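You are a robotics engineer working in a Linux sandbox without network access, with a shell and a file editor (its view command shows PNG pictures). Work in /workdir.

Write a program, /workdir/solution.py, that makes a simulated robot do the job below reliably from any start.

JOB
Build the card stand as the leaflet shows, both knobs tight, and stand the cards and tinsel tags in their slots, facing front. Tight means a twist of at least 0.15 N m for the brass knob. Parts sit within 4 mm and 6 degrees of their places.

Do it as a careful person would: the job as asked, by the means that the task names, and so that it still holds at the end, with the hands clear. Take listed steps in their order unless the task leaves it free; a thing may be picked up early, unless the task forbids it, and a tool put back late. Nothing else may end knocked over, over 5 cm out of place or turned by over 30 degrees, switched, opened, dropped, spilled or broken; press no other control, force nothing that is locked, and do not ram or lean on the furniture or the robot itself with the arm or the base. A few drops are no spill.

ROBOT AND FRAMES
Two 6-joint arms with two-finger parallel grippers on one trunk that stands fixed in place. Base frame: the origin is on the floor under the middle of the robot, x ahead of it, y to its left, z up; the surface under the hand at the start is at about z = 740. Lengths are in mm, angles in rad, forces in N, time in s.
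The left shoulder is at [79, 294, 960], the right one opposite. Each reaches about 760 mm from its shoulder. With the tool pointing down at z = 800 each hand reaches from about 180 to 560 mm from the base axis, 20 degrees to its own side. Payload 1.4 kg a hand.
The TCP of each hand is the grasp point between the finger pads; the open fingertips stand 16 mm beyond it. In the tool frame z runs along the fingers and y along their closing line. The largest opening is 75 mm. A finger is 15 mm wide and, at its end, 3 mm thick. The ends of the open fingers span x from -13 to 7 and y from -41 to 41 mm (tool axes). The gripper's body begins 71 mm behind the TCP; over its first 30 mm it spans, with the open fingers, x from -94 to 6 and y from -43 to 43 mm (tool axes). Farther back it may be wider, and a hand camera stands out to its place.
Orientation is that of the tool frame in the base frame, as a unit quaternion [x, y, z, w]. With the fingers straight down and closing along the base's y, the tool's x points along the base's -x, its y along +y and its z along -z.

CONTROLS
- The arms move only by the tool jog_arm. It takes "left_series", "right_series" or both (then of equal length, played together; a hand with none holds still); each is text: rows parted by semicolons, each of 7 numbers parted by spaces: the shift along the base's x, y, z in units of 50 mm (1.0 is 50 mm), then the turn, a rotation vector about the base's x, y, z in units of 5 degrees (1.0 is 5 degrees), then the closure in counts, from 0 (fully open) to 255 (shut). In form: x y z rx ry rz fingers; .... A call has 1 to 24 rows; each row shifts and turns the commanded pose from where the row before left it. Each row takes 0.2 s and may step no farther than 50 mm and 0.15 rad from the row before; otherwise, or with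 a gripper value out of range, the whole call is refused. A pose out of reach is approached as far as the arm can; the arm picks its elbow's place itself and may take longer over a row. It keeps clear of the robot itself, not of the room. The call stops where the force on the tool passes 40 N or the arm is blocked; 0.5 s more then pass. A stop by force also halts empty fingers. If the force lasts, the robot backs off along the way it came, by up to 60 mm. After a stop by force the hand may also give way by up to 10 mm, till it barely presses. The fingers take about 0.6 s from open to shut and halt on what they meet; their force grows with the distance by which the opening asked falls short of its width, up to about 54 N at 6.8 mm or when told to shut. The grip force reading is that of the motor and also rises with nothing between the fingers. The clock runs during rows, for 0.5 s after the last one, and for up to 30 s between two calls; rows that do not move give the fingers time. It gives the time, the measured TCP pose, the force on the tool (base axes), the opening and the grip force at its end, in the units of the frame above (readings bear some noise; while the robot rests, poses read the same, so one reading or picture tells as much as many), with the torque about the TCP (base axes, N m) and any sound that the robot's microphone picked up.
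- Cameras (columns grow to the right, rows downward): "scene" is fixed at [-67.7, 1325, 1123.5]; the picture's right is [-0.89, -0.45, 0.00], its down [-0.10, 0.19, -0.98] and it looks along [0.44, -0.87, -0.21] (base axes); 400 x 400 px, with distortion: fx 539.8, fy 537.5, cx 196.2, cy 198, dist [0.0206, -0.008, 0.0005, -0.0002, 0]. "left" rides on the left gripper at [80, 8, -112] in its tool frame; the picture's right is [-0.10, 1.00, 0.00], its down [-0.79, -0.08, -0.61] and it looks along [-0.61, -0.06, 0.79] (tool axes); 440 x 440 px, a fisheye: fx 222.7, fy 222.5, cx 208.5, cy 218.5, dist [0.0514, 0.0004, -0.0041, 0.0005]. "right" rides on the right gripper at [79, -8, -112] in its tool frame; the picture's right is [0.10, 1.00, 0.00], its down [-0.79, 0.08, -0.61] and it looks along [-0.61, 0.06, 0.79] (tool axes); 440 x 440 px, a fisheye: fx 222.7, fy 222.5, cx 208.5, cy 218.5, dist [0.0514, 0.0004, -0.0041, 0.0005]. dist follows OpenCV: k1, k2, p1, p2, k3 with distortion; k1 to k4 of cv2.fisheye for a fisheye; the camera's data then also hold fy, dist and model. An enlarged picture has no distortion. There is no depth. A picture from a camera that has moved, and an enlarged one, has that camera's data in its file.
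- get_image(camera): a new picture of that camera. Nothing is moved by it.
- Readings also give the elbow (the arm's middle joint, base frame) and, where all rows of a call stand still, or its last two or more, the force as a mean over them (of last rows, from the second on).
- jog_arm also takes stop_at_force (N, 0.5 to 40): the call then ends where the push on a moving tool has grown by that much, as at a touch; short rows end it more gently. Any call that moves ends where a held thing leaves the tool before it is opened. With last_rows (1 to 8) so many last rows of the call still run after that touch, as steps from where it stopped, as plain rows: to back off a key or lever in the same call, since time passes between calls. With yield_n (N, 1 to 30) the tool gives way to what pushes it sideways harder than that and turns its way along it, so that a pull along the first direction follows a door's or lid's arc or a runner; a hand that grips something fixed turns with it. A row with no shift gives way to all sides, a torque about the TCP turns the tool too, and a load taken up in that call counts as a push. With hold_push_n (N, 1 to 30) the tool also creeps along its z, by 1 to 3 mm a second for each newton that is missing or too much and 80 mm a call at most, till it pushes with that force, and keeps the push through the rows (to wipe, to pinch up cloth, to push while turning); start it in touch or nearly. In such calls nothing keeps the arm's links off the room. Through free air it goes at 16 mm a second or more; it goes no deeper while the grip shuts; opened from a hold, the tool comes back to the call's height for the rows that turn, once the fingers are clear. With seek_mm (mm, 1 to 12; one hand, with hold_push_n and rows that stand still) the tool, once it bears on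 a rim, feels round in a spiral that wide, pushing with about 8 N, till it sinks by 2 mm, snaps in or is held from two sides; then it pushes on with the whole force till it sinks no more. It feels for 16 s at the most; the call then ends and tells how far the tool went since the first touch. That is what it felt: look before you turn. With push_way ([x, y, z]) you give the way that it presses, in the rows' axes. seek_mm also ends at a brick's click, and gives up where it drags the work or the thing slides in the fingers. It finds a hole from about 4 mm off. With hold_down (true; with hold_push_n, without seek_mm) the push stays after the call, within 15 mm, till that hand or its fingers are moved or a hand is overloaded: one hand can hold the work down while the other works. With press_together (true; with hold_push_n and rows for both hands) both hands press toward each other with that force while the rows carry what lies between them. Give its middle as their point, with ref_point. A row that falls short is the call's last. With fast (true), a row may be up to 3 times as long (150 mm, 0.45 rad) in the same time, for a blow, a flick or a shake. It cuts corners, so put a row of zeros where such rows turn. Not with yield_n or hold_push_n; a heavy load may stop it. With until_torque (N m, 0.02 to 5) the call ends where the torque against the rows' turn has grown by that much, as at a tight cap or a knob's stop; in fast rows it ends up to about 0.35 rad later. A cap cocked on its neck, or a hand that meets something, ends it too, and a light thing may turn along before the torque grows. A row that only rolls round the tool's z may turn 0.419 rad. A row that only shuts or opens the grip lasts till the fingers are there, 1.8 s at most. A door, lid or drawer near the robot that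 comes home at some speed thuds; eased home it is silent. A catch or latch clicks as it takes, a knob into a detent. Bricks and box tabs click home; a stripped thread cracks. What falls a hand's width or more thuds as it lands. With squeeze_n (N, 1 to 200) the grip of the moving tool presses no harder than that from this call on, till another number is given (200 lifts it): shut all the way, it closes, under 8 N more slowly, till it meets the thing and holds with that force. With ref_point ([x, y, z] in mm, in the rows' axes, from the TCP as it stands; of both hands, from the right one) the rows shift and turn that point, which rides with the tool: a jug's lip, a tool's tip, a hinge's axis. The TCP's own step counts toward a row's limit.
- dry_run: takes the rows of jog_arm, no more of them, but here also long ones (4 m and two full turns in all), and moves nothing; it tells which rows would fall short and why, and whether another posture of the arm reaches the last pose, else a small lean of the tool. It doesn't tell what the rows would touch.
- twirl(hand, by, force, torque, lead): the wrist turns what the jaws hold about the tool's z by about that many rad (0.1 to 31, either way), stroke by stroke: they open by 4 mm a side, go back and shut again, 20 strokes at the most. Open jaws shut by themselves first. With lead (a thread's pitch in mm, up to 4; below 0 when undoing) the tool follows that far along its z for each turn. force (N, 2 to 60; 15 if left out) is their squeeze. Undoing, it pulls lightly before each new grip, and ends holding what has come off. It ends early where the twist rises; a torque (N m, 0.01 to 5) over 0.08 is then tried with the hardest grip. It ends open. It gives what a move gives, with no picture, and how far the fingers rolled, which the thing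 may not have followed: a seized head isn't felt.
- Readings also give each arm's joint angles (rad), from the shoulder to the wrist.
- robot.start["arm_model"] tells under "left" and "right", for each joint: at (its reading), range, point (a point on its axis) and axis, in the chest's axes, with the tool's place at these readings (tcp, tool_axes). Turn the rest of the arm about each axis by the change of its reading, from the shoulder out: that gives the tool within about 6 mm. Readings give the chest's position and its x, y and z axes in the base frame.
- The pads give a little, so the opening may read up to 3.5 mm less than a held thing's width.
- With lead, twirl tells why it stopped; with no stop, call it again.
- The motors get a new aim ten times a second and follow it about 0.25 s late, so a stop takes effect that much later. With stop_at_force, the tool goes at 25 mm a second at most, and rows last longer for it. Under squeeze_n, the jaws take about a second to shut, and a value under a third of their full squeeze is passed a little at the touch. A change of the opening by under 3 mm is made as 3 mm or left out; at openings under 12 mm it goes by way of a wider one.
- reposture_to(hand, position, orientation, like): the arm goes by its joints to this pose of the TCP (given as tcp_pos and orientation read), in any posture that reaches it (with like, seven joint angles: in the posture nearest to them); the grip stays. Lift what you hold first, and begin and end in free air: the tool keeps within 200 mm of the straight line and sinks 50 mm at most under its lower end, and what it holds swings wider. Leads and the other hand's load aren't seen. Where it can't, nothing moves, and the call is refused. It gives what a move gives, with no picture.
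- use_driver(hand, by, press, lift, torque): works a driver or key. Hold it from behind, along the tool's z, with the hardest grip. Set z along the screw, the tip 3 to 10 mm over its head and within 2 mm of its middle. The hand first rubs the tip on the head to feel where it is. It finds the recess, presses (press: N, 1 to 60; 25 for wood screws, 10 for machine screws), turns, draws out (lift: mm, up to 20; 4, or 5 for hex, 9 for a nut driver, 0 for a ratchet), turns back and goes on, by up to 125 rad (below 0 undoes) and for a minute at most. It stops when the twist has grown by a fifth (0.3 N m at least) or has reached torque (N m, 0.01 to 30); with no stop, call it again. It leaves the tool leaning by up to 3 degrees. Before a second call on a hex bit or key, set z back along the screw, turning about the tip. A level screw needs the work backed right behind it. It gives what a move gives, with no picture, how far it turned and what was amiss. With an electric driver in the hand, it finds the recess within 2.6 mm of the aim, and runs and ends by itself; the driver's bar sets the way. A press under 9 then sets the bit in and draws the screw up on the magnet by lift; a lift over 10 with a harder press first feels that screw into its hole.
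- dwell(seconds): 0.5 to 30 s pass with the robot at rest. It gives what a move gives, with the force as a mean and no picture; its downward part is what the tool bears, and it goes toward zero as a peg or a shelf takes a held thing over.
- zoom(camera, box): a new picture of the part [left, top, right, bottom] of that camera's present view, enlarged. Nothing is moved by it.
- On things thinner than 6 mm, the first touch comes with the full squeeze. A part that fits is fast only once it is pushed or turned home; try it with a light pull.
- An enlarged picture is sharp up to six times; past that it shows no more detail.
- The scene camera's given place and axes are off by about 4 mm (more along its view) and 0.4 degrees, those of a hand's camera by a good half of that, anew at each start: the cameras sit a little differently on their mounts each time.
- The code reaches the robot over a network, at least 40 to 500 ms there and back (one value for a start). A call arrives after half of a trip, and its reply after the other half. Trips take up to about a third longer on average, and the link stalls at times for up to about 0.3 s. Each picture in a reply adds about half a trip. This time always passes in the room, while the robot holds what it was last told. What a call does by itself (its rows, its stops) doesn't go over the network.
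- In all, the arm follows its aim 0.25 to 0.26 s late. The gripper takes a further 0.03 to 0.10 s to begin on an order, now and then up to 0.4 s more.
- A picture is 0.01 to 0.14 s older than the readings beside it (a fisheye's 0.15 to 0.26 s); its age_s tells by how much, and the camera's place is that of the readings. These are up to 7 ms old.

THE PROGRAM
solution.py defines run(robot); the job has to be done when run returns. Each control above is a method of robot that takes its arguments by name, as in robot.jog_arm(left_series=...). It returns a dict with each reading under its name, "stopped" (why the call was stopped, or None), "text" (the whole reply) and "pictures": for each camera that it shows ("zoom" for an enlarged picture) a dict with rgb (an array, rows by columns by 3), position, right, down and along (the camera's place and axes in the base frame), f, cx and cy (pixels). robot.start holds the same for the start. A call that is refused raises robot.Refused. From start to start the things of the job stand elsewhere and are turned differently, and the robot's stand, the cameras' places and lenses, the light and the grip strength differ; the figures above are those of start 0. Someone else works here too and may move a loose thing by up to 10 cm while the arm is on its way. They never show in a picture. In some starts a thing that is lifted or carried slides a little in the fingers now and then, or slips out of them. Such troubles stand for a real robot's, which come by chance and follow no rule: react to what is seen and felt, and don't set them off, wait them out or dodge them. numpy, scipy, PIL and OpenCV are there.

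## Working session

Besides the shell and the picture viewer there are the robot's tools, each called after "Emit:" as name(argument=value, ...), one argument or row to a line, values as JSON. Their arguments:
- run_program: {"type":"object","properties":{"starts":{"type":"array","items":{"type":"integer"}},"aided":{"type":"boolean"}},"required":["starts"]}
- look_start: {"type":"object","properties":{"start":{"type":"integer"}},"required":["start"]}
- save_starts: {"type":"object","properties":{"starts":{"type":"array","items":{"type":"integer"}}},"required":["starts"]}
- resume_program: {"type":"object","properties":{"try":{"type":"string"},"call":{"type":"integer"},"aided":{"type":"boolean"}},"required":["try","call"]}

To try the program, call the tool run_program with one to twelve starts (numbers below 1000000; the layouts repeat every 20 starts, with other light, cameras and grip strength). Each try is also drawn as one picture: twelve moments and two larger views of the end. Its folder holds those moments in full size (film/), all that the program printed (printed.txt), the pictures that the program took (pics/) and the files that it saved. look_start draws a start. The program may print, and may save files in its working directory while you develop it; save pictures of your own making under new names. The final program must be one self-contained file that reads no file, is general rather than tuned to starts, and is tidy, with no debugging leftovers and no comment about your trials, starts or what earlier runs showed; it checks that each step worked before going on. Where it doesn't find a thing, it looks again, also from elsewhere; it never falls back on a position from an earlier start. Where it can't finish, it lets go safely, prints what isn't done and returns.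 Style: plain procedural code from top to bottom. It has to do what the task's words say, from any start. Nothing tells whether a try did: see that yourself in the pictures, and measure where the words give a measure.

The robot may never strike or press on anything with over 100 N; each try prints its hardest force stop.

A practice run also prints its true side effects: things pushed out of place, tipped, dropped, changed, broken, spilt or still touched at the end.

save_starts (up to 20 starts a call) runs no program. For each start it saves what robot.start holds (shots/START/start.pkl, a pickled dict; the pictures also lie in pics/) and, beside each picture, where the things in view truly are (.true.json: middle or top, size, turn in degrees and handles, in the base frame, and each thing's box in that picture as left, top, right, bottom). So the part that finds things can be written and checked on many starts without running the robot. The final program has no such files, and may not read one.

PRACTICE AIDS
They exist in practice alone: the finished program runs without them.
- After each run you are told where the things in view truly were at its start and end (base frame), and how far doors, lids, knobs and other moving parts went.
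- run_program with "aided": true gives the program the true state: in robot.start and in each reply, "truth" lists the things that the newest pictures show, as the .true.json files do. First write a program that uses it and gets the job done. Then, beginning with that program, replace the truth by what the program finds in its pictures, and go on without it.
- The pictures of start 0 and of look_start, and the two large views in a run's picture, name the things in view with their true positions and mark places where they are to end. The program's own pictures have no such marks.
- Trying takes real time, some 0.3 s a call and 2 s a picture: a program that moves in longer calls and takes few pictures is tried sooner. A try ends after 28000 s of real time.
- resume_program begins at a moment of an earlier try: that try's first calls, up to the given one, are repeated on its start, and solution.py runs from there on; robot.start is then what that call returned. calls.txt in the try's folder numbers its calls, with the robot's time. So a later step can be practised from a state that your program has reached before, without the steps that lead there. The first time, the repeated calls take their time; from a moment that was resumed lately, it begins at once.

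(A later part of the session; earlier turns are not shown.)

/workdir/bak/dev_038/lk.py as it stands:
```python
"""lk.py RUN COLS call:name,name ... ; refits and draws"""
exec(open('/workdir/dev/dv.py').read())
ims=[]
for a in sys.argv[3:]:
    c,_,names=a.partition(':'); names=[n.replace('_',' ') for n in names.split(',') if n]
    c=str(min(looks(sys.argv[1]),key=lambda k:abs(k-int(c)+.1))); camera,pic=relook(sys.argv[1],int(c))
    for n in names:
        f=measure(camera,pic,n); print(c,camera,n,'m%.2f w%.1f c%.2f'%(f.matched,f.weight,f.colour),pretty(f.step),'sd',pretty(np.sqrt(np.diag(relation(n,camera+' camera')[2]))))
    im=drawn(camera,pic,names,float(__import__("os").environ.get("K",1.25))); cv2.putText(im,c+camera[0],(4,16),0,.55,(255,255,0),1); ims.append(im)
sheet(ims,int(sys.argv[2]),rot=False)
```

Emit:
run_program(
  starts=[120,121,122,123,124,125,126,127,128,129,130,131],
)

```text
start 120: the program ran to its end; ended at 2107 s after 999 calls; force stops 0; side effects: none; picture: runs/053_start120/film.png
truly, at the start (base frame, mm): stand base middle [522.0, 12.0, 768.0], turned -99.0 degrees; stepped side middle [323.0, -377.0, 804.0], turned -93.0 degrees; stepped side middle [403.0, -381.0, 804.0], turned -93.0 degrees; red rail middle [465.0, 295.0, 770.0], turned -1.0 degrees; green rail middle [444.0, 491.0, 759.0], turned 40.0 degrees; blue rail middle [346.0, 83.0, 773.0], turned -101.0 degrees; post middle [298.0, 29.0, 753.0], turned 170.0 degrees; post middle [342.0, 28.0, 753.0], turned -176.0 degrees; top bar middle [466.0, 347.0, 767.0], turned -1.0 degrees; tinsel tag middle [350.0, -255.0, 795.0], turned -93.0 degrees; tinsel tag middle [393.0, -258.0, 795.0], turned -93.0 degrees; tinsel tag middle [479.0,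 -263.0, 795.0], turned -93.0 degrees; tinsel tag middle [565.0, -267.0, 795.0], turned -93.0 degrees; tinsel tag middle [307.0, -253.0, 795.0], turned -93.0 degrees; tinsel tag middle [436.0, -260.0, 795.0], turned -93.0 degrees; tinsel tag middle [522.0, -265.0, 795.0], turned -93.0 degrees
truly, at the end (base frame, mm): stand base middle [464.0, 12.0, 768.0], turned -91.0 degrees; stepped side middle [449.0, 131.0, 806.0], turned -1.0 degrees; stepped side middle [444.0, -105.0, 806.0], turned -1.0 degrees; red rail middle [406.0, 14.0, 787.0], turned -91.0 degrees; green rail middle [446.0, 12.0, 825.0], turned -91.0 degrees; blue rail middle [486.0, 12.0, 863.0], turned -91.0 degrees; post middle [533.0, 159.0, 865.0], turned -92.0 degrees; post middle [528.0, -137.0, 865.0], turned -3.0 degrees; top bar middle [531.0, 10.0, 946.0], turned -91.0 degrees; tinsel tag middle [404.0, 132.0, 835.0], turned -91.0 degrees; tinsel tag middle [401.0, 54.0, 835.0], turned -91.0 degrees; tinsel tag middle [399.0, -26.0, 835.0], turned -91.0 degrees; tinsel tag middle [398.0, -105.0, 835.0], turned -91.0 degrees; tinsel tag middle [441.0, 92.0, 873.0], turned -91.0 degrees; tinsel tag middle [440.0, 13.0, 873.0], turned -91.0 degrees; tinsel tag middle [439.0, -67.0, 873.0], turned -91.0 degrees
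The stand is built and all cards and tags are in.

start 121: the program ran to its end; ended at 2236 s after 1037 calls; force stops 0; side effects: none; picture: runs/053_start121/film.png
truly, at the start (base frame, mm): stand base middle [553.0, -62.0, 768.0], turned -93.0 degrees; stepped side middle [394.0, -438.0, 804.0], turned -91.0 degrees; stepped side middle [474.0, -439.0, 804.0], turned -91.0 degrees; red rail middle [503.0, 249.0, 770.0], turned -1.0 degrees; green rail middle [546.0, 427.0, 753.0], turned -16.0 degrees; blue rail middle [538.0, 132.0, 751.0], turned -4.0 degrees; post middle [341.0, 10.0, 753.0], turned 89.0 degrees; post middle [385.0, 9.0, 753.0], turned 89.0 degrees; top bar middle [504.0, 301.0, 767.0], turned -1.0 degrees; tinsel tag middle [416.0, -315.0, 795.0], turned -91.0 degrees; tinsel tag middle [459.0, -316.0, 795.0], turned -91.0 degrees; tinsel tag middle [545.0, -318.0, 795.0], turned -91.0 degrees; tinsel tag middle [631.0, -319.0, 795.0], turned -91.0 degrees; tinsel tag middle [373.0, -315.0, 795.0], turned -91.0 degrees; tinsel tag middle [502.0, -317.0, 795.0], turned -91.0 degrees; tinsel tag middle [588.0, -318.0, 795.0], turned -91.0 degrees
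truly, at the end (base frame, mm): stand base middle [486.0, -62.0, 768.0], turned -90.0 degrees; stepped side middle [467.0, 56.0, 806.0], turned 0.0 degrees; stepped side middle [469.0, -180.0, 806.0], turned 0.0 degrees; red rail middle [428.0, -62.0, 787.0], turned -90.0 degrees; green rail middle [468.0, -62.0, 825.0], turned -90.0 degrees; blue rail middle [508.0, -61.0, 863.0], turned -89.0 degrees; post middle [551.0, 86.0, 865.0], turned -89.0 degrees; post middle [553.0, -209.0, 865.0], turned 178.0 degrees; top bar middle [552.0, -63.0, 946.0], turned -90.0 degrees; tinsel tag middle [421.0, 57.0, 835.0], turned -90.0 degrees; tinsel tag middle [421.0, -21.0, 835.0], turned -90.0 degrees; tinsel tag middle [422.0, -101.0, 835.0], turned -90.0 degrees; tinsel tag middle [422.0, -181.0, 835.0], turned -90.0 degrees; tinsel tag middle [461.0, 16.0, 873.0], turned -90.0 degrees; tinsel tag middle [462.0, -63.0, 873.0], turned -90.0 degrees; tinsel tag middle [462.0, -142.0, 873.0], turned -90.0 degrees
The stand is built and all cards and tags are in.

start 122: the program ran to its end; ended at 244 s after 150 calls; force stops 0; side effects: none; picture: runs/053_start122/film.png
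truly, at the start (base frame, mm): stand base middle [552.0, -75.0, 768.0], turned -93.0 degrees; stepped side middle [393.0, -438.0, 804.0], turned -90.0 degrees; stepped side middle [473.0, -438.0, 804.0], turned -90.0 degrees; red rail middle [520.0, 253.0, 770.0], turned 11.0 degrees; green rail middle [493.0, 442.0, 759.0], turned 159.0 degrees; blue rail middle [530.0, 202.0, 770.0], turned 11.0 degrees; post middle [357.0, 4.0, 753.0], turned 95.0 degrees; post middle [401.0, 8.0, 753.0], turned 95.0 degrees; top bar middle [510.0, 304.0, 767.0], turned 11.0 degrees; tinsel tag middle [413.0, -315.0, 795.0], turned -90.0 degrees; tinsel tag middle [456.0, -315.0, 795.0], turned -90.0 degrees; tinsel tag middle [542.0, -315.0, 795.0], turned -90.0 degrees; tinsel tag middle [628.0, -315.0, 795.0], turned -90.0 degrees; tinsel tag middle [370.0, -315.0, 795.0], turned -90.0 degrees; tinsel tag middle [499.0, -315.0, 795.0], turned -90.0 degrees; tinsel tag middle [585.0, -315.0, 795.0], turned -90.0 degrees
truly, at the end (base frame, mm): stand base middle [540.0, -74.0, 768.0], turned -92.0 degrees; stepped side middle [393.0, -438.0, 804.0], turned -90.0 degrees; stepped side middle [473.0, -438.0, 804.0], turned -90.0 degrees; red rail middle [520.0, 253.0, 770.0], turned 11.0 degrees; green rail middle [493.0, 442.0, 759.0], turned 159.0 degrees; blue rail middle [530.0, 202.0, 770.0], turned 11.0 degrees; post middle [357.0, 4.0, 753.0], turned 95.0 degrees; post middle [401.0, 8.0, 753.0], turned 95.0 degrees; top bar middle [510.0, 304.0, 767.0], turned 11.0 degrees; tinsel tag middle [413.0, -315.0, 795.0], turned -90.0 degrees; tinsel tag middle [456.0, -315.0, 795.0], turned -90.0 degrees; tinsel tag middle [542.0, -315.0, 795.0], turned -90.0 degrees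; tinsel tag middle [628.0, -315.0, 795.0], turned -90.0 degrees; tinsel tag middle [370.0, -315.0, 795.0], turned -90.0 degrees; tinsel tag middle [499.0, -315.0, 795.0], turned -90.0 degrees; tinsel tag middle [585.0, -315.0, 795.0], turned -90.0 degrees
side 0: the base does not slide
side 0: the left hand did not shut on what it should
side 0: the left hand did not shut on what it should
side 0: the left hand did not shut on what it should
side 0: the left hand did not shut on what it should
side 0: the left hand did not shut on what it should
side 0: the left hand did not shut on what it should
side 0: the left hand did not shut on what it should
Not done: side 0, side 1, red rail, green rail, blue rail, post 0, post 1, bar, knob 0, knob 1, winter card, navy card, yellow card, tag 0, tag 3, tag 5, tag 1, tag 2, tag 4, tag 6

start 123: the program ran to its end; ended at 2927 s after 1369 calls; force stops 0; side effects: none; picture: runs/053_start123/film.png
truly, at the start (base frame, mm): stand base middle [578.0, 101.0, 768.0], turned -81.0 degrees; stepped side middle [393.0, -288.0, 804.0], turned -90.0 degrees; stepped side middle [473.0, -288.0, 804.0], turned -90.0 degrees; red rail middle [533.0, 398.0, 770.0], turned 2.0 degrees; green rail middle [529.0, 502.0, 770.0], turned 2.0 degrees; blue rail middle [570.0, 359.0, 770.0], turned 1.0 degrees; post middle [341.0, 134.0, 753.0], turned 88.0 degrees; post middle [385.0, 132.0, 753.0], turned 88.0 degrees; top bar middle [531.0, 450.0, 767.0], turned 2.0 degrees; tinsel tag middle [413.0, -165.0, 795.0], turned -90.0 degrees; tinsel tag middle [456.0, -165.0, 795.0], turned -90.0 degrees; tinsel tag middle [542.0, -165.0, 795.0], turned -90.0 degrees; tinsel tag middle [628.0, -165.0, 795.0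], turned -90.0 degrees; tinsel tag middle [370.0, -165.0, 795.0], turned -90.0 degrees; tinsel tag middle [499.0, -165.0, 795.0], turned -90.0 degrees; tinsel tag middle [585.0, -165.0, 795.0], turned -90.0 degrees
truly, at the end (base frame, mm): stand base middle [490.0, 103.0, 768.0], turned -91.0 degrees; stepped side middle [475.0, 221.0, 806.0], turned -1.0 degrees; stepped side middle [470.0, -15.0, 806.0], turned -1.0 degrees; red rail middle [432.0, 103.0, 787.0], turned -91.0 degrees; green rail middle [472.0, 102.0, 825.0], turned -91.0 degrees; blue rail middle [512.0, 102.0, 863.0], turned -91.0 degrees; post middle [559.0, 249.0, 865.0], turned 178.0 degrees; post middle [554.0, -46.0, 865.0], turned -93.0 degrees; top bar middle [557.0, 101.0, 946.0], turned -91.0 degrees; tinsel tag middle [429.0, 222.0, 835.0], turned -91.0 degrees; tinsel tag middle [427.0, 143.0, 835.0], turned -91.0 degrees; tinsel tag middle [425.0, 63.0, 835.0], turned -91.0 degrees; tinsel tag middle [424.0, -15.0, 835.0], turned -91.0 degrees; tinsel tag middle [470.0, 181.0, 873.0], turned -91.0 degrees; tinsel tag middle [466.0, 103.0, 873.0], turned -91.0 degrees; tinsel tag middle [464.0, 23.0, 873.0], turned -91.0 degrees
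knob 0: stopped in row 5 (left hand): the held thing left the tool; the commanded pose is now the measured one
knob 0: no grip on the knob 0
knob 0: the knob 0 is not where it was
knob 0: the knob 0 does not catch the thread
The stand is built and all cards and tags are in.

start 124: the program ran to its end; ended at 3246 s after 1429 calls; force stops 0; side effects: none; picture: runs/053_start124/film.png
truly, at the start (base frame, mm): stand base middle [547.0, 48.0, 768.0], turned -88.0 degrees; stepped side middle [347.0, -341.0, 804.0], turned -89.0 degrees; stepped side middle [427.0, -339.0, 804.0], turned -89.0 degrees; red rail middle [456.0, 350.0, 770.0], turned -3.0 degrees; green rail middle [462.0, 454.0, 770.0], turned -3.0 degrees; blue rail middle [453.0, 298.0, 770.0], turned -3.0 degrees; post middle [353.0, 119.0, 753.0], turned 87.0 degrees; post middle [397.0, 117.0, 753.0], turned 87.0 degrees; top bar middle [459.0, 402.0, 767.0], turned -3.0 degrees; tinsel tag middle [364.0, -218.0, 795.0], turned -89.0 degrees; tinsel tag middle [407.0, -217.0, 795.0], turned -89.0 degrees; tinsel tag middle [493.0, -215.0, 795.0], turned -89.0 degrees; tinsel tag middle [579.0, -213.0, 795.0], turned -89.0 degrees; tinsel tag middle [321.0, -219.0, 795.0], turned -89.0 degrees; tinsel tag middle [450.0, -216.0, 795.0], turned -89.0 degrees; tinsel tag middle [536.0, -214.0, 795.0], turned -89.0 degrees
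truly, at the end (base frame, mm): stand base middle [484.0, 49.0, 768.0], turned -92.0 degrees; stepped side middle [471.0, 168.0, 806.0], turned -2.0 degrees; stepped side middle [462.0, -68.0, 806.0], turned -2.0 degrees; red rail middle [426.0, 52.0, 787.0], turned -92.0 degrees; green rail middle [466.0, 49.0, 825.0], turned -92.0 degrees; blue rail middle [506.0, 49.0, 863.0], turned -92.0 degrees; post middle [555.0, 195.0, 865.0], turned -92.0 degrees; post middle [545.0, -101.0, 865.0], turned -4.0 degrees; top bar middle [551.0, 46.0, 946.0], turned -92.0 degrees; tinsel tag middle [424.0, 171.0, 835.0], turned -92.0 degrees; tinsel tag middle [463.0, 129.0, 873.0], turned -92.0 degrees; tinsel tag middle [491.0, -217.0, 795.0], turned -89.0 degrees; tinsel tag middle [577.0, -214.0, 795.0], turned -89.0 degrees; tinsel tag middle [323.0, -221.0, 796.0], turned -89.0 degrees; tinsel tag middle [460.0, 50.0, 873.0], turned -92.0 degrees; tinsel tag middle [457.0, -30.0, 873.0], turned -92.0 degrees
rack: the right hand does not get to its grip
rack: the right hand does not get to its grip
rack: the right hand does not get to its grip
rack: the right hand does not get to its grip
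rack: a pose is out of reach
rack: a pose is out of reach
rack: a pose is out of reach
rack: a pose is out of reach
winter card: stopped in row 8 (right hand): the held thing left the tool; the commanded pose is now the measured one
winter card: the winter card does not go in
winter card: the winter card does not sit right
navy card: the navy card does not go in
navy card: the navy card does not go in
tag 0: no grip on the tag 0
tag 0: a pose is out of reach
tag 0: a pose is out of reach
tag 0: a pose is out of reach
tag 0: a pose is out of reach
tag 0: a pose is out of reach
tag 0: a pose is out of reach
tag 2: the tag 2 is not where it was
tag 2: a pose is out of reach
tag 2: the right hand did not shut on what it should
tag 2: the right hand did not shut on what it should
tag 2: the right hand does not get to its grip
tag 2: the right hand did not shut on what it should
tag 2: a pose is out of reach
tag 2: the right hand did not shut on what it should
Not done: tag 2, tag 4, tag 6

start 125: the program ran to its end; ended at 1952 s after 928 calls; force stops 0; side effects: none; picture: runs/053_start125/film.png
truly, at the start (base frame, mm): stand base middle [424.0, 97.0, 768.0], turned -89.0 degrees; stepped side middle [232.0, -286.0, 804.0], turned -91.0 degrees; stepped side middle [312.0, -288.0, 804.0], turned -91.0 degrees; red rail middle [364.0, 405.0, 770.0], turned 2.0 degrees; green rail middle [360.0, 508.0, 770.0], turned 2.0 degrees; blue rail middle [366.0, 353.0, 770.0], turned 2.0 degrees; post middle [233.0, 131.0, 753.0], turned 84.0 degrees; post middle [277.0, 126.0, 753.0], turned 84.0 degrees; top bar middle [362.0, 457.0, 767.0], turned 2.0 degrees; tinsel tag middle [254.0, -164.0, 795.0], turned -91.0 degrees; tinsel tag middle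 [297.0, -164.0, 795.0], turned -91.0 degrees; tinsel tag middle [383.0, -166.0, 795.0], turned -91.0 degrees; tinsel tag middle [469.0, -167.0, 795.0], turned -91.0 degrees; tinsel tag middle [211.0, -163.0, 795.0], turned -91.0 degrees; tinsel tag middle [340.0, -165.0, 795.0], turned -91.0 degrees; tinsel tag middle [426.0, -167.0, 795.0], turned -91.0 degrees
truly, at the end (base frame, mm): stand base middle [424.0, 97.0, 768.0], turned -89.0 degrees; stepped side middle [404.0, 215.0, 806.0], turned 2.0 degrees; stepped side middle [409.0, -21.0, 806.0], turned 2.0 degrees; red rail middle [366.0, 95.0, 787.0], turned -89.0 degrees; green rail middle [406.0, 96.0, 825.0], turned -89.0 degrees; blue rail middle [446.0, 98.0, 863.0], turned -89.0 degrees; post middle [487.0, 247.0, 865.0], turned 0.0 degrees; post middle [494.0, -49.0, 865.0], turned -90.0 degrees; top bar middle [491.0, 98.0, 946.0], turned -89.0 degrees; tinsel tag middle [357.0, 213.0, 835.0], turned -89.0 degrees; tinsel tag middle [359.0, 135.0, 835.0], turned -89.0 degrees; tinsel tag middle [361.0, 55.0, 835.0], turned -89.0 degrees; tinsel tag middle [363.0, -24.0, 835.0], turned -89.0 degrees; tinsel tag middle [398.0, 175.0, 873.0], turned -89.0 degrees; tinsel tag middle [400.0, 96.0, 873.0], turned -89.0 degrees; tinsel tag middle [402.0, 17.0, 873.0], turned -89.0 degrees
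The stand is built and all cards and tags are in.

start 126: the program ran to its end; ended at 2377 s after 1198 calls; force stops 0; side effects: none; picture: runs/053_start126/film.png
truly, at the start (base frame, mm): stand base middle [545.0, 35.0, 768.0], turned -86.0 degrees; stepped side middle [325.0, -337.0, 804.0], turned -92.0 degrees; stepped side middle [405.0, -340.0, 804.0], turned -92.0 degrees; red rail middle [482.0, 345.0, 770.0], turned 10.0 degrees; green rail middle [489.0, 468.0, 770.0], turned -160.0 degrees; blue rail middle [491.0, 294.0, 770.0], turned 10.0 degrees; post middle [331.0, 113.0, 753.0], turned 78.0 degrees; post middle [374.0, 103.0, 753.0], turned 78.0 degrees; top bar middle [473.0, 397.0, 767.0], turned 10.0 degrees; tinsel tag middle [350.0, -215.0, 795.0], turned -92.0 degrees; tinsel tag middle [393.0, -216.0, 795.0], turned -92.0 degrees; tinsel tag middle [479.0, -219.0, 795.0], turned -92.0 degrees; tinsel tag middle [565.0, -223.0, 795.0], turned -92.0 degrees; tinsel tag middle [307.0, -213.0, 795.0], turned -92.0 degrees; tinsel tag middle [436.0, -218.0, 795.0], turned -92.0 degrees; tinsel tag middle [522.0, -221.0, 795.0], turned -92.0 degrees
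truly, at the end (base frame, mm): stand base middle [485.0, 34.0, 768.0], turned -90.0 degrees; stepped side middle [468.0, 152.0, 806.0], turned 0.0 degrees; stepped side middle [466.0, -84.0, 806.0], turned 0.0 degrees; red rail middle [427.0, 34.0, 787.0], turned -90.0 degrees; green rail middle [467.0, 33.0, 825.0], turned 90.0 degrees; blue rail middle [507.0, 34.0, 863.0], turned -90.0 degrees; post middle [552.0, 181.0, 865.0], turned -90.0 degrees; post middle [550.0, -114.0, 865.0], turned -2.0 degrees; top bar middle [551.0, 33.0, 946.0], turned -90.0 degrees; tinsel tag middle [421.0, 152.0, 835.0], turned -90.0 degrees; tinsel tag middle [421.0, 74.0, 835.0], turned -90.0 degrees; tinsel tag middle [421.0, -5.0, 835.0], turned -90.0 degrees; tinsel tag middle [420.0, -85.0, 835.0], turned -90.0 degrees; tinsel tag middle [461.0, 113.0, 873.0], turned -90.0 degrees; tinsel tag middle [461.0, 33.0, 873.0], turned -90.0 degrees; tinsel tag middle [460.0, -45.0, 873.0], turned -90.0 degrees
bar: the bar does not go in
knob 0: stopped in row 5 (left hand): the held thing left the tool; the commanded pose is now the measured one
rack: the right hand does not get to its grip
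The stand is built and all cards and tags are in.

start 127: the program ran to its end; ended at 2063 s after 1010 calls; force stops 0; side effects: none; picture: runs/053_start127/film.png
truly, at the start (base frame, mm): stand base middle [507.0, 15.0, 768.0], turned -98.0 degrees; stepped side middle [356.0, -386.0, 804.0], turned -91.0 degrees; stepped side middle [436.0, -387.0, 804.0], turned -91.0 degrees; red rail middle [461.0, 298.0, 770.0], turned -1.0 degrees; green rail middle [428.0, 415.0, 770.0], turned 2.0 degrees; blue rail middle [460.0, 246.0, 770.0], turned -1.0 degrees; post middle [305.0, 31.0, 753.0], turned 91.0 degrees; post middle [349.0, 31.0, 753.0], turned 91.0 degrees; top bar middle [462.0, 350.0, 767.0], turned -1.0 degrees; tinsel tag middle [378.0, -264.0, 795.0], turned -91.0 degrees; tinsel tag middle [421.0, -264.0, 795.0], turned -91.0 degrees; tinsel tag middle [507.0, -265.0, 795.0], turned -91.0 degrees; tinsel tag middle [593.0, -266.0, 795.0], turned -91.0 degrees; tinsel tag middle [335.0, -263.0, 795.0], turned -91.0 degrees; tinsel tag middle [464.0, -265.0, 795.0], turned -91.0 degrees; tinsel tag middle [550.0, -266.0, 795.0], turned -91.0 degrees
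truly, at the end (base frame, mm): stand base middle [469.0, 13.0, 768.0], turned -91.0 degrees; stepped side middle [453.0, 131.0, 806.0], turned -1.0 degrees; stepped side middle [449.0, -105.0, 806.0], turned -1.0 degrees; red rail middle [411.0, 13.0, 787.0], turned -91.0 degrees; green rail middle [451.0, 12.0, 825.0], turned -91.0 degrees; blue rail middle [491.0, 13.0, 863.0], turned -91.0 degrees; post middle [537.0, 160.0, 865.0], turned -92.0 degrees; post middle [533.0, -136.0, 865.0], turned -3.0 degrees; top bar middle [536.0, 11.0, 946.0], turned -91.0 degrees; tinsel tag middle [406.0, 132.0, 835.0], turned -91.0 degrees; tinsel tag middle [405.0, 53.0, 835.0], turned -91.0 degrees; tinsel tag middle [406.0, -27.0, 835.0], turned -90.0 degrees; tinsel tag middle [403.0, -106.0, 835.0], turned -91.0 degrees; tinsel tag middle [446.0, 92.0, 873.0], turned -91.0 degrees; tinsel tag middle [445.0, 12.0, 873.0], turned -91.0 degrees; tinsel tag middle [444.0, -67.0, 873.0], turned -91.0 degrees
The stand is built and all cards and tags are in.

start 128: the program ran to its end; ended at 2689 s after 1144 calls; force stops 0; side effects: none; picture: runs/053_start128/film.png
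truly, at the start (base frame, mm): stand base middle [506.0, 44.0, 768.0], turned -97.0 degrees; stepped side middle [354.0, -331.0, 804.0], turned -92.0 degrees; stepped side middle [434.0, -333.0, 804.0], turned -92.0 degrees; red rail middle [460.0, 349.0, 770.0], turned -5.0 degrees; green rail middle [504.0, 513.0, 751.0], turned 169.0 degrees; blue rail middle [455.0, 297.0, 770.0], turned -5.0 degrees; post middle [304.0, 104.0, 753.0], turned 85.0 degrees; post middle [347.0, 101.0, 753.0], turned 85.0 degrees; top bar middle [464.0, 400.0, 767.0], turned -5.0 degrees; tinsel tag middle [378.0, -208.0, 795.0], turned -92.0 degrees; tinsel tag middle [421.0, -209.0, 795.0], turned -92.0 degrees; tinsel tag middle [506.0, -212.0, 795.0], turned -92.0 degrees; tinsel tag middle [592.0, -214.0, 795.0], turned -92.0 degrees; tinsel tag middle [335.0, -207.0, 795.0], turned -92.0 degrees; tinsel tag middle [464.0, -211.0, 795.0], turned -92.0 degrees; tinsel tag middle [549.0, -213.0, 795.0], turned -92.0 degrees
truly, at the end (base frame, mm): stand base middle [477.0, 45.0, 768.0], turned -90.0 degrees; stepped side middle [460.0, 163.0, 806.0], turned 0.0 degrees; stepped side middle [458.0, -73.0, 806.0], turned 0.0 degrees; red rail middle [419.0, 46.0, 787.0], turned -90.0 degrees; green rail middle [459.0, 44.0, 825.0], turned 90.0 degrees; blue rail middle [499.0, 45.0, 863.0], turned -91.0 degrees; post middle [544.0, 192.0, 865.0], turned -92.0 degrees; post middle [542.0, -104.0, 865.0], turned -2.0 degrees; top bar middle [543.0, 43.0, 946.0], turned -90.0 degrees; tinsel tag middle [414.0, 164.0, 835.0], turned -90.0 degrees; tinsel tag middle [413.0, 86.0, 835.0], turned -90.0 degrees; tinsel tag middle [413.0, 7.0, 835.0], turned -90.0 degrees; tinsel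 tag middle [412.0, -73.0, 835.0], turned -90.0 degrees; tinsel tag middle [453.0, 123.0, 873.0], turned -90.0 degrees; tinsel tag middle [453.0, 44.0, 873.0], turned -90.0 degrees; tinsel tag middle [452.0, -35.0, 873.0], turned -90.0 degrees
rack: the right hand does not get to its grip
The stand is built and all cards and tags are in.

start 129: the program ran to its end; ended at 2542 s after 1084 calls; force stops 0; side effects: none; picture: runs/053_start129/film.png
truly, at the start (base frame, mm): stand base middle [436.0, 119.0, 768.0], turned -86.0 degrees; stepped side middle [243.0, -280.0, 804.0], turned -90.0 degrees; stepped side middle [323.0, -280.0, 804.0], turned -90.0 degrees; red rail middle [378.0, 399.0, 770.0], turned 0.0 degrees; green rail middle [393.0, 564.0, 753.0], turned 1.0 degrees; blue rail middle [378.0, 347.0, 770.0], turned 0.0 degrees; post middle [209.0, 163.0, 753.0], turned 88.0 degrees; post middle [253.0, 161.0, 753.0], turned 88.0 degrees; top bar middle [378.0, 451.0, 767.0], turned 0.0 degrees; tinsel tag middle [264.0, -157.0, 795.0], turned -90.0 degrees; tinsel tag middle [306.0, -157.0, 795.0], turned -90.0 degrees; tinsel tag middle [392.0, -157.0, 795.0], turned -90.0 degrees; tinsel tag middle [478.0, -157.0, 795.0], turned -90.0 degrees; tinsel tag middle [220.0, -157.0, 795.0], turned -90.0 degrees; tinsel tag middle [350.0, -157.0, 795.0], turned -90.0 degrees; tinsel tag middle [435.0, -157.0, 795.0], turned -90.0 degrees
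truly, at the end (base frame, mm): stand base middle [435.0, 119.0, 768.0], turned -85.0 degrees; stepped side middle [408.0, 236.0, 806.0], turned 4.0 degrees; stepped side middle [427.0, 0.0, 806.0], turned 5.0 degrees; red rail middle [377.0, 114.0, 787.0], turned -86.0 degrees; green rail middle [417.0, 117.0, 825.0], turned -86.0 degrees; blue rail middle [457.0, 121.0, 863.0], turned -85.0 degrees; post middle [489.0, 271.0, 865.0], turned 94.0 degrees; post middle [513.0, -23.0, 865.0], turned 4.0 degrees; top bar middle [501.0, 124.0, 946.0], turned -86.0 degrees; tinsel tag middle [362.0, 231.0, 835.0], turned -86.0 degrees; tinsel tag middle [368.0, 153.0, 835.0], turned -86.0 degrees; tinsel tag middle [374.0, 75.0, 835.0], turned -86.0 degrees; tinsel tag middle [380.0, -4.0, 835.0], turned -86.0 degrees; tinsel tag middle [405.0, 195.0, 873.0], turned -86.0 degrees; tinsel tag middle [411.0, 117.0, 873.0], turned -86.0 degrees; tinsel tag middle [417.0, 38.0, 873.0], turned -86.0 degrees
post 0: a pose is out of reach
post 0: a pose is out of reach
post 0: a pose is out of reach
post 0: a pose is out of reach
post 0: a pose is out of reach
navy card: the left hand does not get to its grip
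The stand is built and all cards and tags are in.

start 130: the program ran to its end; ended at 2533 s after 1120 calls; force stops 0; side effects: none; picture: runs/053_start130/film.png
truly, at the start (base frame, mm): stand base middle [532.0, -3.0, 768.0], turned -81.0 degrees; stepped side middle [322.0, -385.0, 804.0], turned -92.0 degrees; stepped side middle [402.0, -387.0, 804.0], turned -92.0 degrees; red rail middle [467.0, 304.0, 770.0], turned 10.0 degrees; green rail middle [464.0, 449.0, 764.0], turned 20.0 degrees; blue rail middle [476.0, 253.0, 770.0], turned 10.0 degrees; post middle [314.0, 48.0, 753.0], turned 98.0 degrees; post middle [357.0, 55.0, 753.0], turned 98.0 degrees; top bar middle [458.0, 355.0, 767.0], turned 10.0 degrees; tinsel tag middle [347.0, -263.0, 795.0], turned -92.0 degrees; tinsel tag middle [389.0, -264.0, 795.0], turned -92.0 degrees; tinsel tag middle [475.0, -267.0, 795.0], turned -92.0 degrees; tinsel tag middle [561.0, -270.0, 795.0], turned -92.0 degrees; tinsel tag middle [304.0, -261.0, 795.0], turned -92.0 degrees; tinsel tag middle [433.0, -265.0, 795.0], turned -92.0 degrees; tinsel tag middle [518.0, -268.0, 795.0], turned -92.0 degrees
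truly, at the end (base frame, mm): stand base middle [483.0, -1.0, 768.0], turned -91.0 degrees; stepped side middle [466.0, 117.0, 806.0], turned -1.0 degrees; stepped side middle [463.0, -119.0, 806.0], turned -1.0 degrees; red rail middle [424.0, 0.0, 787.0], turned -91.0 degrees; green rail middle [465.0, -1.0, 825.0], turned -91.0 degrees; blue rail middle [505.0, -1.0, 863.0], turned -91.0 degrees; post middle [551.0, 146.0, 865.0], turned -92.0 degrees; post middle [547.0, -150.0, 865.0], turned -3.0 degrees; top bar middle [549.0, -3.0, 946.0], turned -90.0 degrees; tinsel tag middle [420.0, 118.0, 835.0], turned -91.0 degrees; tinsel tag middle [419.0, 41.0, 835.0], turned -91.0 degrees; tinsel tag middle [418.0, -39.0, 835.0], turned -91.0 degrees; tinsel tag middle [418.0, -119.0, 835.0], turned -91.0 degrees; tinsel tag middle [459.0, 78.0, 873.0], turned -91.0 degrees; tinsel tag middle [458.0, -1.0, 873.0], turned -91.0 degrees; tinsel tag middle [457.0, -81.0, 873.0], turned -91.0 degrees
rack: the right hand does not get to its grip
The stand is built and all cards and tags are in.

start 131: the program ran to its end; ended at 2476 s after 1111 calls; force stops 0; side effects: none; picture: runs/053_start131/film.png
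truly, at the start (base frame, mm): stand base middle [539.0, 119.0, 768.0], turned -100.0 degrees; stepped side middle [349.0, -282.0, 804.0], turned -92.0 degrees; stepped side middle [429.0, -284.0, 804.0], turned -92.0 degrees; red rail middle [478.0, 399.0, 770.0], turned 0.0 degrees; green rail middle [444.0, 518.0, 770.0], turned 173.0 degrees; blue rail middle [478.0, 347.0, 770.0], turned 0.0 degrees; post middle [308.0, 139.0, 753.0], turned 99.0 degrees; post middle [352.0, 145.0, 753.0], turned 99.0 degrees; top bar middle [478.0, 451.0, 767.0], turned 0.0 degrees; tinsel tag middle [373.0, -160.0, 795.0], turned -92.0 degrees; tinsel tag middle [416.0, -161.0, 795.0], turned -92.0 degrees; tinsel tag middle [502.0, -163.0, 795.0], turned -92.0 degrees; tinsel tag middle [588.0, -165.0, 795.0], turned -92.0 degrees; tinsel tag middle [330.0, -158.0, 795.0], turned -92.0 degrees; tinsel tag middle [459.0, -162.0, 795.0], turned -92.0 degrees; tinsel tag middle [545.0, -164.0, 795.0], turned -92.0 degrees
truly, at the end (base frame, mm): stand base middle [482.0, 117.0, 768.0], turned -91.0 degrees; stepped side middle [465.0, 236.0, 806.0], turned -1.0 degrees; stepped side middle [463.0, 0.0, 806.0], turned -1.0 degrees; red rail middle [424.0, 119.0, 787.0], turned -90.0 degrees; green rail middle [464.0, 117.0, 825.0], turned 90.0 degrees; blue rail middle [504.0, 117.0, 863.0], turned -90.0 degrees; post middle [549.0, 265.0, 865.0], turned -92.0 degrees; post middle [547.0, -31.0, 865.0], turned -3.0 degrees; top bar middle [548.0, 116.0, 946.0], turned 90.0 degrees; tinsel tag middle [419.0, 238.0, 835.0], turned -90.0 degrees; tinsel tag middle [418.0, 159.0, 835.0], turned -90.0 degrees; tinsel tag middle [417.0, 80.0, 835.0], turned -90.0 degrees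; tinsel tag middle [417.0, 0.0, 835.0], turned -90.0 degrees; tinsel tag middle [458.0, 196.0, 873.0], turned -90.0 degrees; tinsel tag middle [457.0, 118.0, 873.0], turned -90.0 degrees; tinsel tag middle [457.0, 39.0, 873.0], turned -90.0 degrees
rack: the right hand does not get to its grip
base: the red rail had to be pressed down
base: the red rail had to be pressed down
base: the red rail had to be pressed down
The stand is built and all cards and tags are in.
```

```bash
cd /workdir/dev && cat ../runs/053_start122/say.txt | cut -c1-170 | head -90
```

```text
   8    r rack        m0.85 w177.5 c0.73 [  1.7  -3.0  -1.1 |  0.0   0.1   0.2] 
  10    r rack        m0.88 w246.3 c0.73 [  0.6   0.4   1.3 | -0.0   0.1  -0.2] 
  10    greenness [1.  1.  1.  7.7 0.  7.1 0. ]
  12    r rack        m0.87 w271.6 c0.71 [  1.6  -1.1   1.1 | -0.4   0.1  -0.2] 
  12    greenness [7.1 0.  0.  7.7 0.  7.1 0. ]
  12   slide base [array([482.4, -67.8]), array([498.4, -67.8])]
  14    l base        m0.47 w40.6 c0.76 [  2.9  -5.3  17.2 |  0.5  -1.6  -0.5] 
  16    r base        m0.85 w48.0 c0.86 [  2.6   1.0   1.2 |  0.2  -0.3  -0.2] 
  17      settle [  4.3  -0.0   0.6 | -0.1   0.4   0.2] [  3.3 -12.5   5.5  -0.9  -0.7  -0.6] [ 0.4 -0.1  0.1]
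  18      settle [ -1.1   0.2   0.5 |  0.0  -0.0  -0.0] [  3.9 -12.8   6.7  -1.5   0.1  -0.1] [-0.3  0.1 -0. ]
  20      settle [  0.4   1.5   0.2 |  0.0   0.2   0.1] [  3.9 -10.7  10.9  -1.7  -0.5  -2. ] [-0.2 -0.2 -0.1]
  21      settle [  1.2  -0.1   0.9 | -0.0   0.2   0.1] [  4.1 -12.   11.   -1.9  -0.1  -2.9] [-0.1 -0.   0. ]
  23 STOPPED stopped in row 5 (left hand): the force on the tool changed by as much as was asked; the commanded pose now lies on the row's line, as far along as the tool 
  29 TROUBLE side 0 the base does not slide
  29   refind base
  31    r base        m0.87 w74.1 c0.87 [  3.9   8.9   1.4 |  0.2   0.3   0.7] 
  31   refind side 0
  33    r base        m0.00 w 0.0 c0.50 [  0.0   0.0   0.0 |  0.0   0.0   0.0] BAD
  33    r rack        m0.85 w185.5 c0.78 [ -1.2  -1.6   0.7 | -0.1   0.5  -0.6] 
  33    r side 0      m0.79 w38.7 c0.78 [ -0.3   0.0   0.6 |  0.1  -0.3  -0.2] 
  33   slide base [array([482.4, -68.6]), array([498.4, -68.6])]
  35    l base        m0.52 w37.3 c0.76 [ -1.0   1.0   3.2 | -0.4  -0.3  -0.4] 
  37    r base        m0.84 w43.3 c0.87 [ -0.7  -2.3  -2.4 | -0.1  -0.0   0.0] 
  38      settle [ -1.6   0.9  -3.3 | -0.1  -0.5  -0.5] [ 4.1 -4.3  1.3  2.4 -4.1 -5.7] [ 1.5 -0.5  0. ]
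  39      settle [  3.1   1.5   2.3 | -0.3   0.4   0.1] [ 5.3 -9.8  0.7  1.  -6.  -5.2] [-0.4  0.2  0.1]
  46 TROUBLE side 0 the left hand did not shut on what it should
  46   refind base
  48    r base        m0.81 w84.8 c0.87 [ -1.2   0.3  -0.3 |  0.2   0.3   0.3] 
  48   refind side 0
  50    r base        m0.00 w 0.0 c0.50 [  0.0   0.0   0.0 |  0.0   0.0   0.0] BAD
  50    r rack        m0.88 w245.8 c0.73 [  1.8   0.4  -0.2 | -0.0  -0.2   0.4] 
  50    r side 0      m0.83 w42.2 c0.72 [ -0.1   0.2   0.3 | -0.0  -0.1  -0.2] 
  50   slide base [array([482.4, -70.8]), array([498.4, -70.8])]
  52    l base        m0.50 w37.4 c0.78 [ -2.3   0.5   3.2 | -0.2  -0.0  -0.1] 
  54    r base        m0.83 w42.3 c0.87 [ -0.7   0.1  -0.7 | -0.2  -0.0  -0.0] 
  55      settle [ -5.7  -1.7  -3.0 |  0.3  -0.7  -0.2] [ 4.3 -2.3  4.3  2.4 -5.1 -4.8] [ 0.1 -0.1 -0.3]
  56      settle [  4.8   1.4   3.0 | -0.3   0.5   0.1] [ 5.  -9.8  2.6  1.9 -7.3 -5.1] [-0.3  0.2  0.3]
  63 TROUBLE side 0 the left hand did not shut on what it should
  63   refind base
  65    r base        m0.83 w73.6 c0.81 [ -2.9   1.6   1.6 | -0.2  -0.1   0.1] 
  65   refind side 0
  67    r base        m0.00 w 0.0 c0.50 [  0.0   0.0   0.0 |  0.0   0.0   0.0] BAD
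  67    r rack        m0.88 w266.2 c0.86 [ -1.4  -2.6  -1.6 | -0.0   0.0   0.2] 
  67    r side 0      m0.93 w32.3 c0.90 [ -0.2   0.3   0.5 | -0.0   0.5  -0.1] 
  67   slide base [array([482.4, -69.4]), array([498.4, -69.4])]
  69    l base        m0.50 w37.4 c0.73 [  1.7  -0.4   0.4 | -0.1   0.3  -0.1] 
  71    r base        m0.83 w42.1 c0.88 [ -0.8   1.6  -1.5 |  0.0  -0.1   0.2] 
  72      settle [ -3.1  -0.7  -2.3 |  0.2  -0.3  -0.3] [ 5.1 -4.1  3.5  1.  -5.7 -8.1] [ 0.2 -0.1 -0.3]
  73      settle [  3.0   1.8   2.2 | -0.1   0.2   0.1] [ 7.  -8.7  1.3  3.5 -5.6 -6.1] [ 0.1 -0.2  0.3]
  80 TROUBLE side 0 the left hand did not shut on what it should
  80   refind base
  82    r base        m0.87 w83.2 c0.87 [ -2.6   4.4   0.2 |  0.3   0.0   0.2] 
  82   refind side 0
  84    r base        m0.00 w 0.0 c0.50 [  0.0   0.0   0.0 |  0.0   0.0   0.0] BAD
  84    r rack        m0.86 w145.8 c0.75 [ -0.8   0.6   1.2 | -0.5   0.1   0.2] 
  84    r side 0      m0.90 w37.7 c0.86 [ -0.2   0.9   0.8 |  0.5   0.1  -0.1] 
  84   slide base [array([482.4, -68.4]), array([498.4, -68.4])]
  86    l base        m0.50 w37.5 c0.75 [ -1.2  -1.5   0.9 | -0.1   0.0  -0.5] 
  88    r base        m0.84 w43.2 c0.87 [  0.6  -1.8  -1.0 | -0.2  -0.1  -0.2] 
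  89      settle [  1.3  -1.7  -0.9 |  0.3   0.2   0.3] [ 5.6 -8.2  0.4  3.  -3.4 -5.1] [ 0.1 -0.1 -0. ]
  90      settle [ -0.9   0.4   0.2 | -0.1  -0.1  -0.1] [ 5.9 -8.2  0.9  3.6 -4.3 -5.1] [-0.  0.  0.]
  97 TROUBLE side 0 the left hand did not shut on what it should
  97   refind base
  99    r base        m0.86 w79.8 c0.84 [  1.3  -0.0   0.3 | -0.0   0.1  -0.0] 
  99   refind side 0
 101    r base        m0.00 w 0.0 c0.50 [  0.0   0.0   0.0 |  0.0   0.0   0.0] BAD
 101    r rack        m0.88 w218.8 c0.82 [ -1.5  -1.8  -2.1 |  0.2  -0.0   0.1] 
 101    r side 0      m0.98 w44.0 c0.87 [  0.2   0.4   0.6 | -0.1  -0.1  -0.1] 
 101   slide base [array([482.4, -69.6]), array([498.4, -69.6])]
 103    l base        m0.52 w37.2 c0.77 [ -1.9   0.8   0.0 | -0.2   0.5   0.1] 
 105    r base        m0.86 w41.7 c0.88 [  0.2  -0.7   0.1 | -0.0  -0.2   0.0] 
 106      settle [ -4.7  -1.4  -2.4 |  0.3  -0.4  -0.1] [ 5.7 -2.2  4.8  1.3 -1.3 -4.8] [-0.2  0.1 -0.4]
 107      settle [  2.8   2.3   2.4 | -0.3   0.2   0.0] [ 8.1 -7.1  2.8  4.1 -2.7 -3.9] [ 0.1 -0.2  0.4]
 114 TROUBLE side 0 the left hand did not shut on what it should
 114   refind base
 116    r base        m0.85 w67.0 c0.85 [ -1.7   1.8  -0.6 | -0.2   0.3  -0.2] 
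 116   refind side 0
 118    r base        m0.00 w 0.0 c0.50 [  0.0   0.0   0.0 |  0.0   0.0   0.0] BAD
 118    r rack        m0.86 w193.4 c0.80 [  2.5  -0.9   0.1 | -0.4  -0.3  -0.5] 
 118    r side 0      m0.89 w41.1 c0.89 [ -0.1   0.3   0.6 |  0.0   0.0  -0.0] 
 118   slide base [array([482.4, -69.9]), array([498.4, -69.9])]
 120    l base        m0.48 w37.4 c0.67 [ -2.2   0.6   3.2 |  0.1  -0.2  -0.4] 
 122    r base        m0.86 w45.4 c0.86 [  0.9  -0.3  -0.8 | -0.1  -0.3   0.1] 
 123      settle [ -0.2   0.0  -1.2 | -0.0  -0.1   0.1] [ 7.7 -5.7  2.   3.9 -3.3 -3.5] [ 0.2 -0.1 -0. ]
 124      settle [  1.9   0.4   0.8 |  0.1   0.4   0.0] [ 8.2 -6.7  1.6  2.4 -1.5 -3.8] [-0.1  0.  -0. ]
 131 TROUBLE side 0 the left hand did not shut on what it should
 131   refind base
 133    r base        m0.77 w75.9 c0.79 [ -2.2   0.6   1.0 | -0.1   0.1  -0.2] 
 133   refind side 0
 135    r base        m0.00 w 0.0 c0.50 [  0.0   0.0   0.0 |  0.0   0.0   0.0] BAD
```

View /workdir/runs/053_start122/film.png

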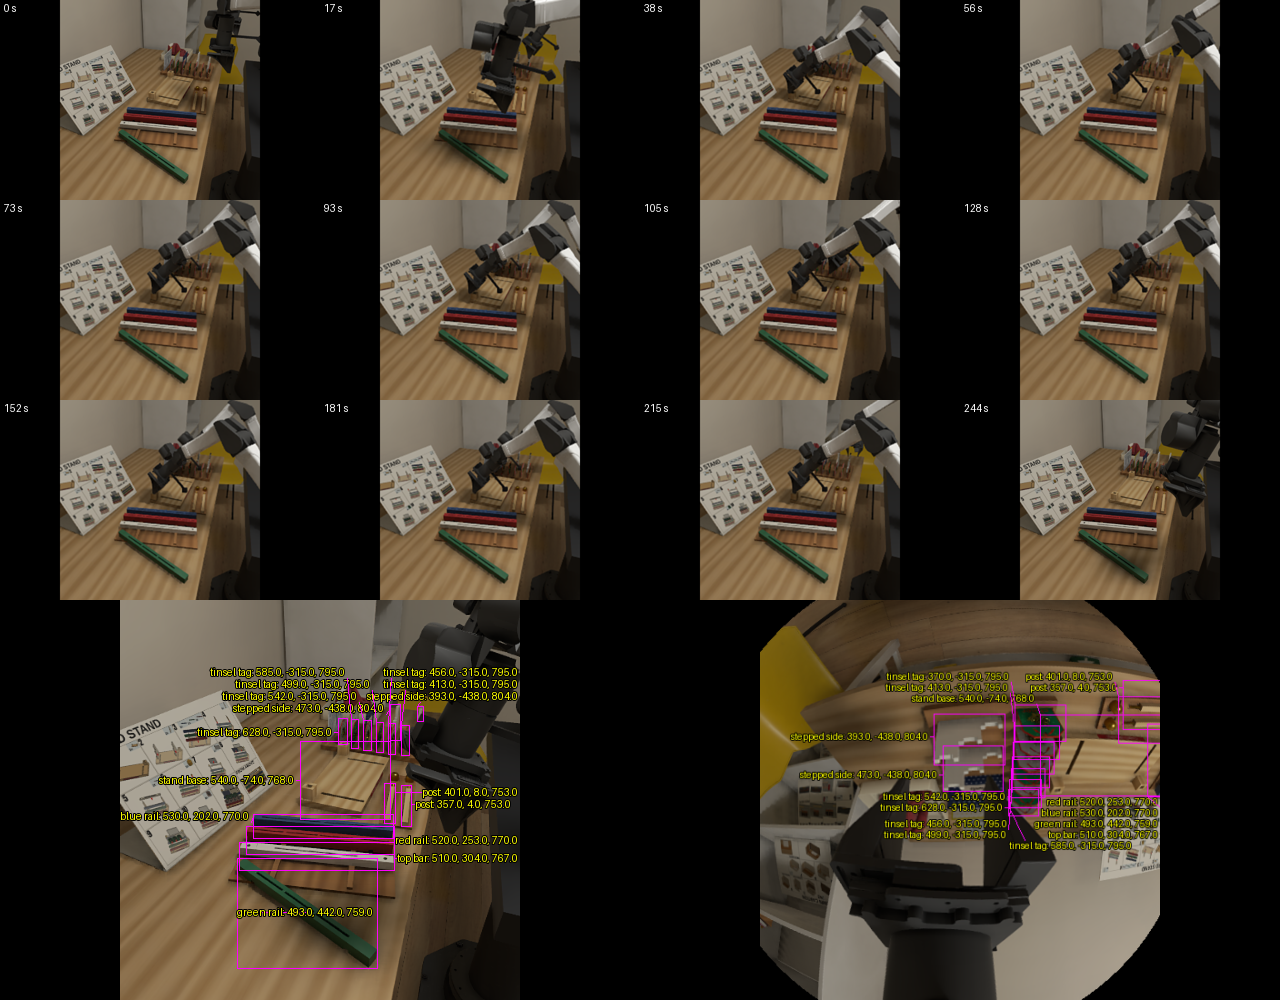

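```bash
cd /workdir/dev && cat lk.py | head -60; ls ../runs/053_start122 | head -30; K=1 python3 lk.py 053_start122 3 14:base 16:base 35:base 37:base 52:base 31:base
```

```text
"""lk.py RUN COLS call:name,name ... ; refits and draws"""
exec(open('/workdir/dev/dv.py').read())
ims=[]; check_slots=lambda *a:None
for a in sys.argv[3:]:
    c,_,names=a.partition(':'); names=[n.replace('_',' ') for n in names.split(',') if n]
    c=str(min(looks(sys.argv[1]),key=lambda k:abs(k-int(c)+.1))); camera,pic=relook(sys.argv[1],int(c))
    for n in names:
        f=measure(camera,pic,n); print(c,camera,n,'m%.2f w%.1f c%.2f'%(f.matched,f.weight,f.colour),pretty(f.step),'sd',pretty(np.sqrt(np.diag(relation(n,camera+' camera')[2]))))
    im=drawn(camera,pic,names,float(__import__("os").environ.get("K",1.25))); cv2.putText(im,c+camera[0],(4,16),0,.55,(255,255,0),1); ims.append(im)
sheet(ims,int(sys.argv[2]),rot=False)
calls.txt
film
film.png
log.pkl
look_0002.pkl
look_0004.pkl
look_0006.pkl
look_0008.pkl
look_0010.pkl
look_0012.pkl
look_0014.pkl
look_0016.pkl
look_0031.pkl
look_0033.pkl
look_0035.pkl
look_0037.pkl
look_0048.pkl
look_0050.pkl
look_0052.pkl
look_0054.pkl
look_0065.pkl
look_0067.pkl
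look_0069.pkl
look_0071.pkl
look_0082.pkl
look_0084.pkl
look_0086.pkl
look_0088.pkl
look_0099.pkl
look_0101.pkl
14 left base m0.47 w40.6 c0.76 [  2.9  -5.3  17.2 |  0.5  -1.6  -0.5] sd [  4.1   0.6   2.0 |  0.4   0.7   0.6]
16 right base m0.85 w48.0 c0.86 [  2.6   1.0   1.2 |  0.2  -0.3  -0.2] sd [  1.0   0.3   0.4 |  0.1   0.3   0.2]
35 left base m0.52 w37.3 c0.76 [ -1.0   1.0   3.2 | -0.4  -0.3  -0.4] sd [  3.1   0.5   1.6 |  0.4   0.6   0.5]
37 right base m0.84 w43.3 c0.87 [ -0.7  -2.3  -2.4 | -0.1  -0.0   0.0] sd [  0.8   0.2   0.5 |  0.2   0.2   0.2]
52 left base m0.50 w37.4 c0.78 [ -2.3   0.5   3.2 | -0.2  -0.0  -0.1] sd [  2.9   0.5   1.6 |  0.4   0.6   0.5]
31 right base m0.87 w74.1 c0.87 [  3.9   8.9   1.4 |  0.2   0.3   0.7] sd [  1.0   0.4   0.4 |  0.2   0.2   0.3]
```

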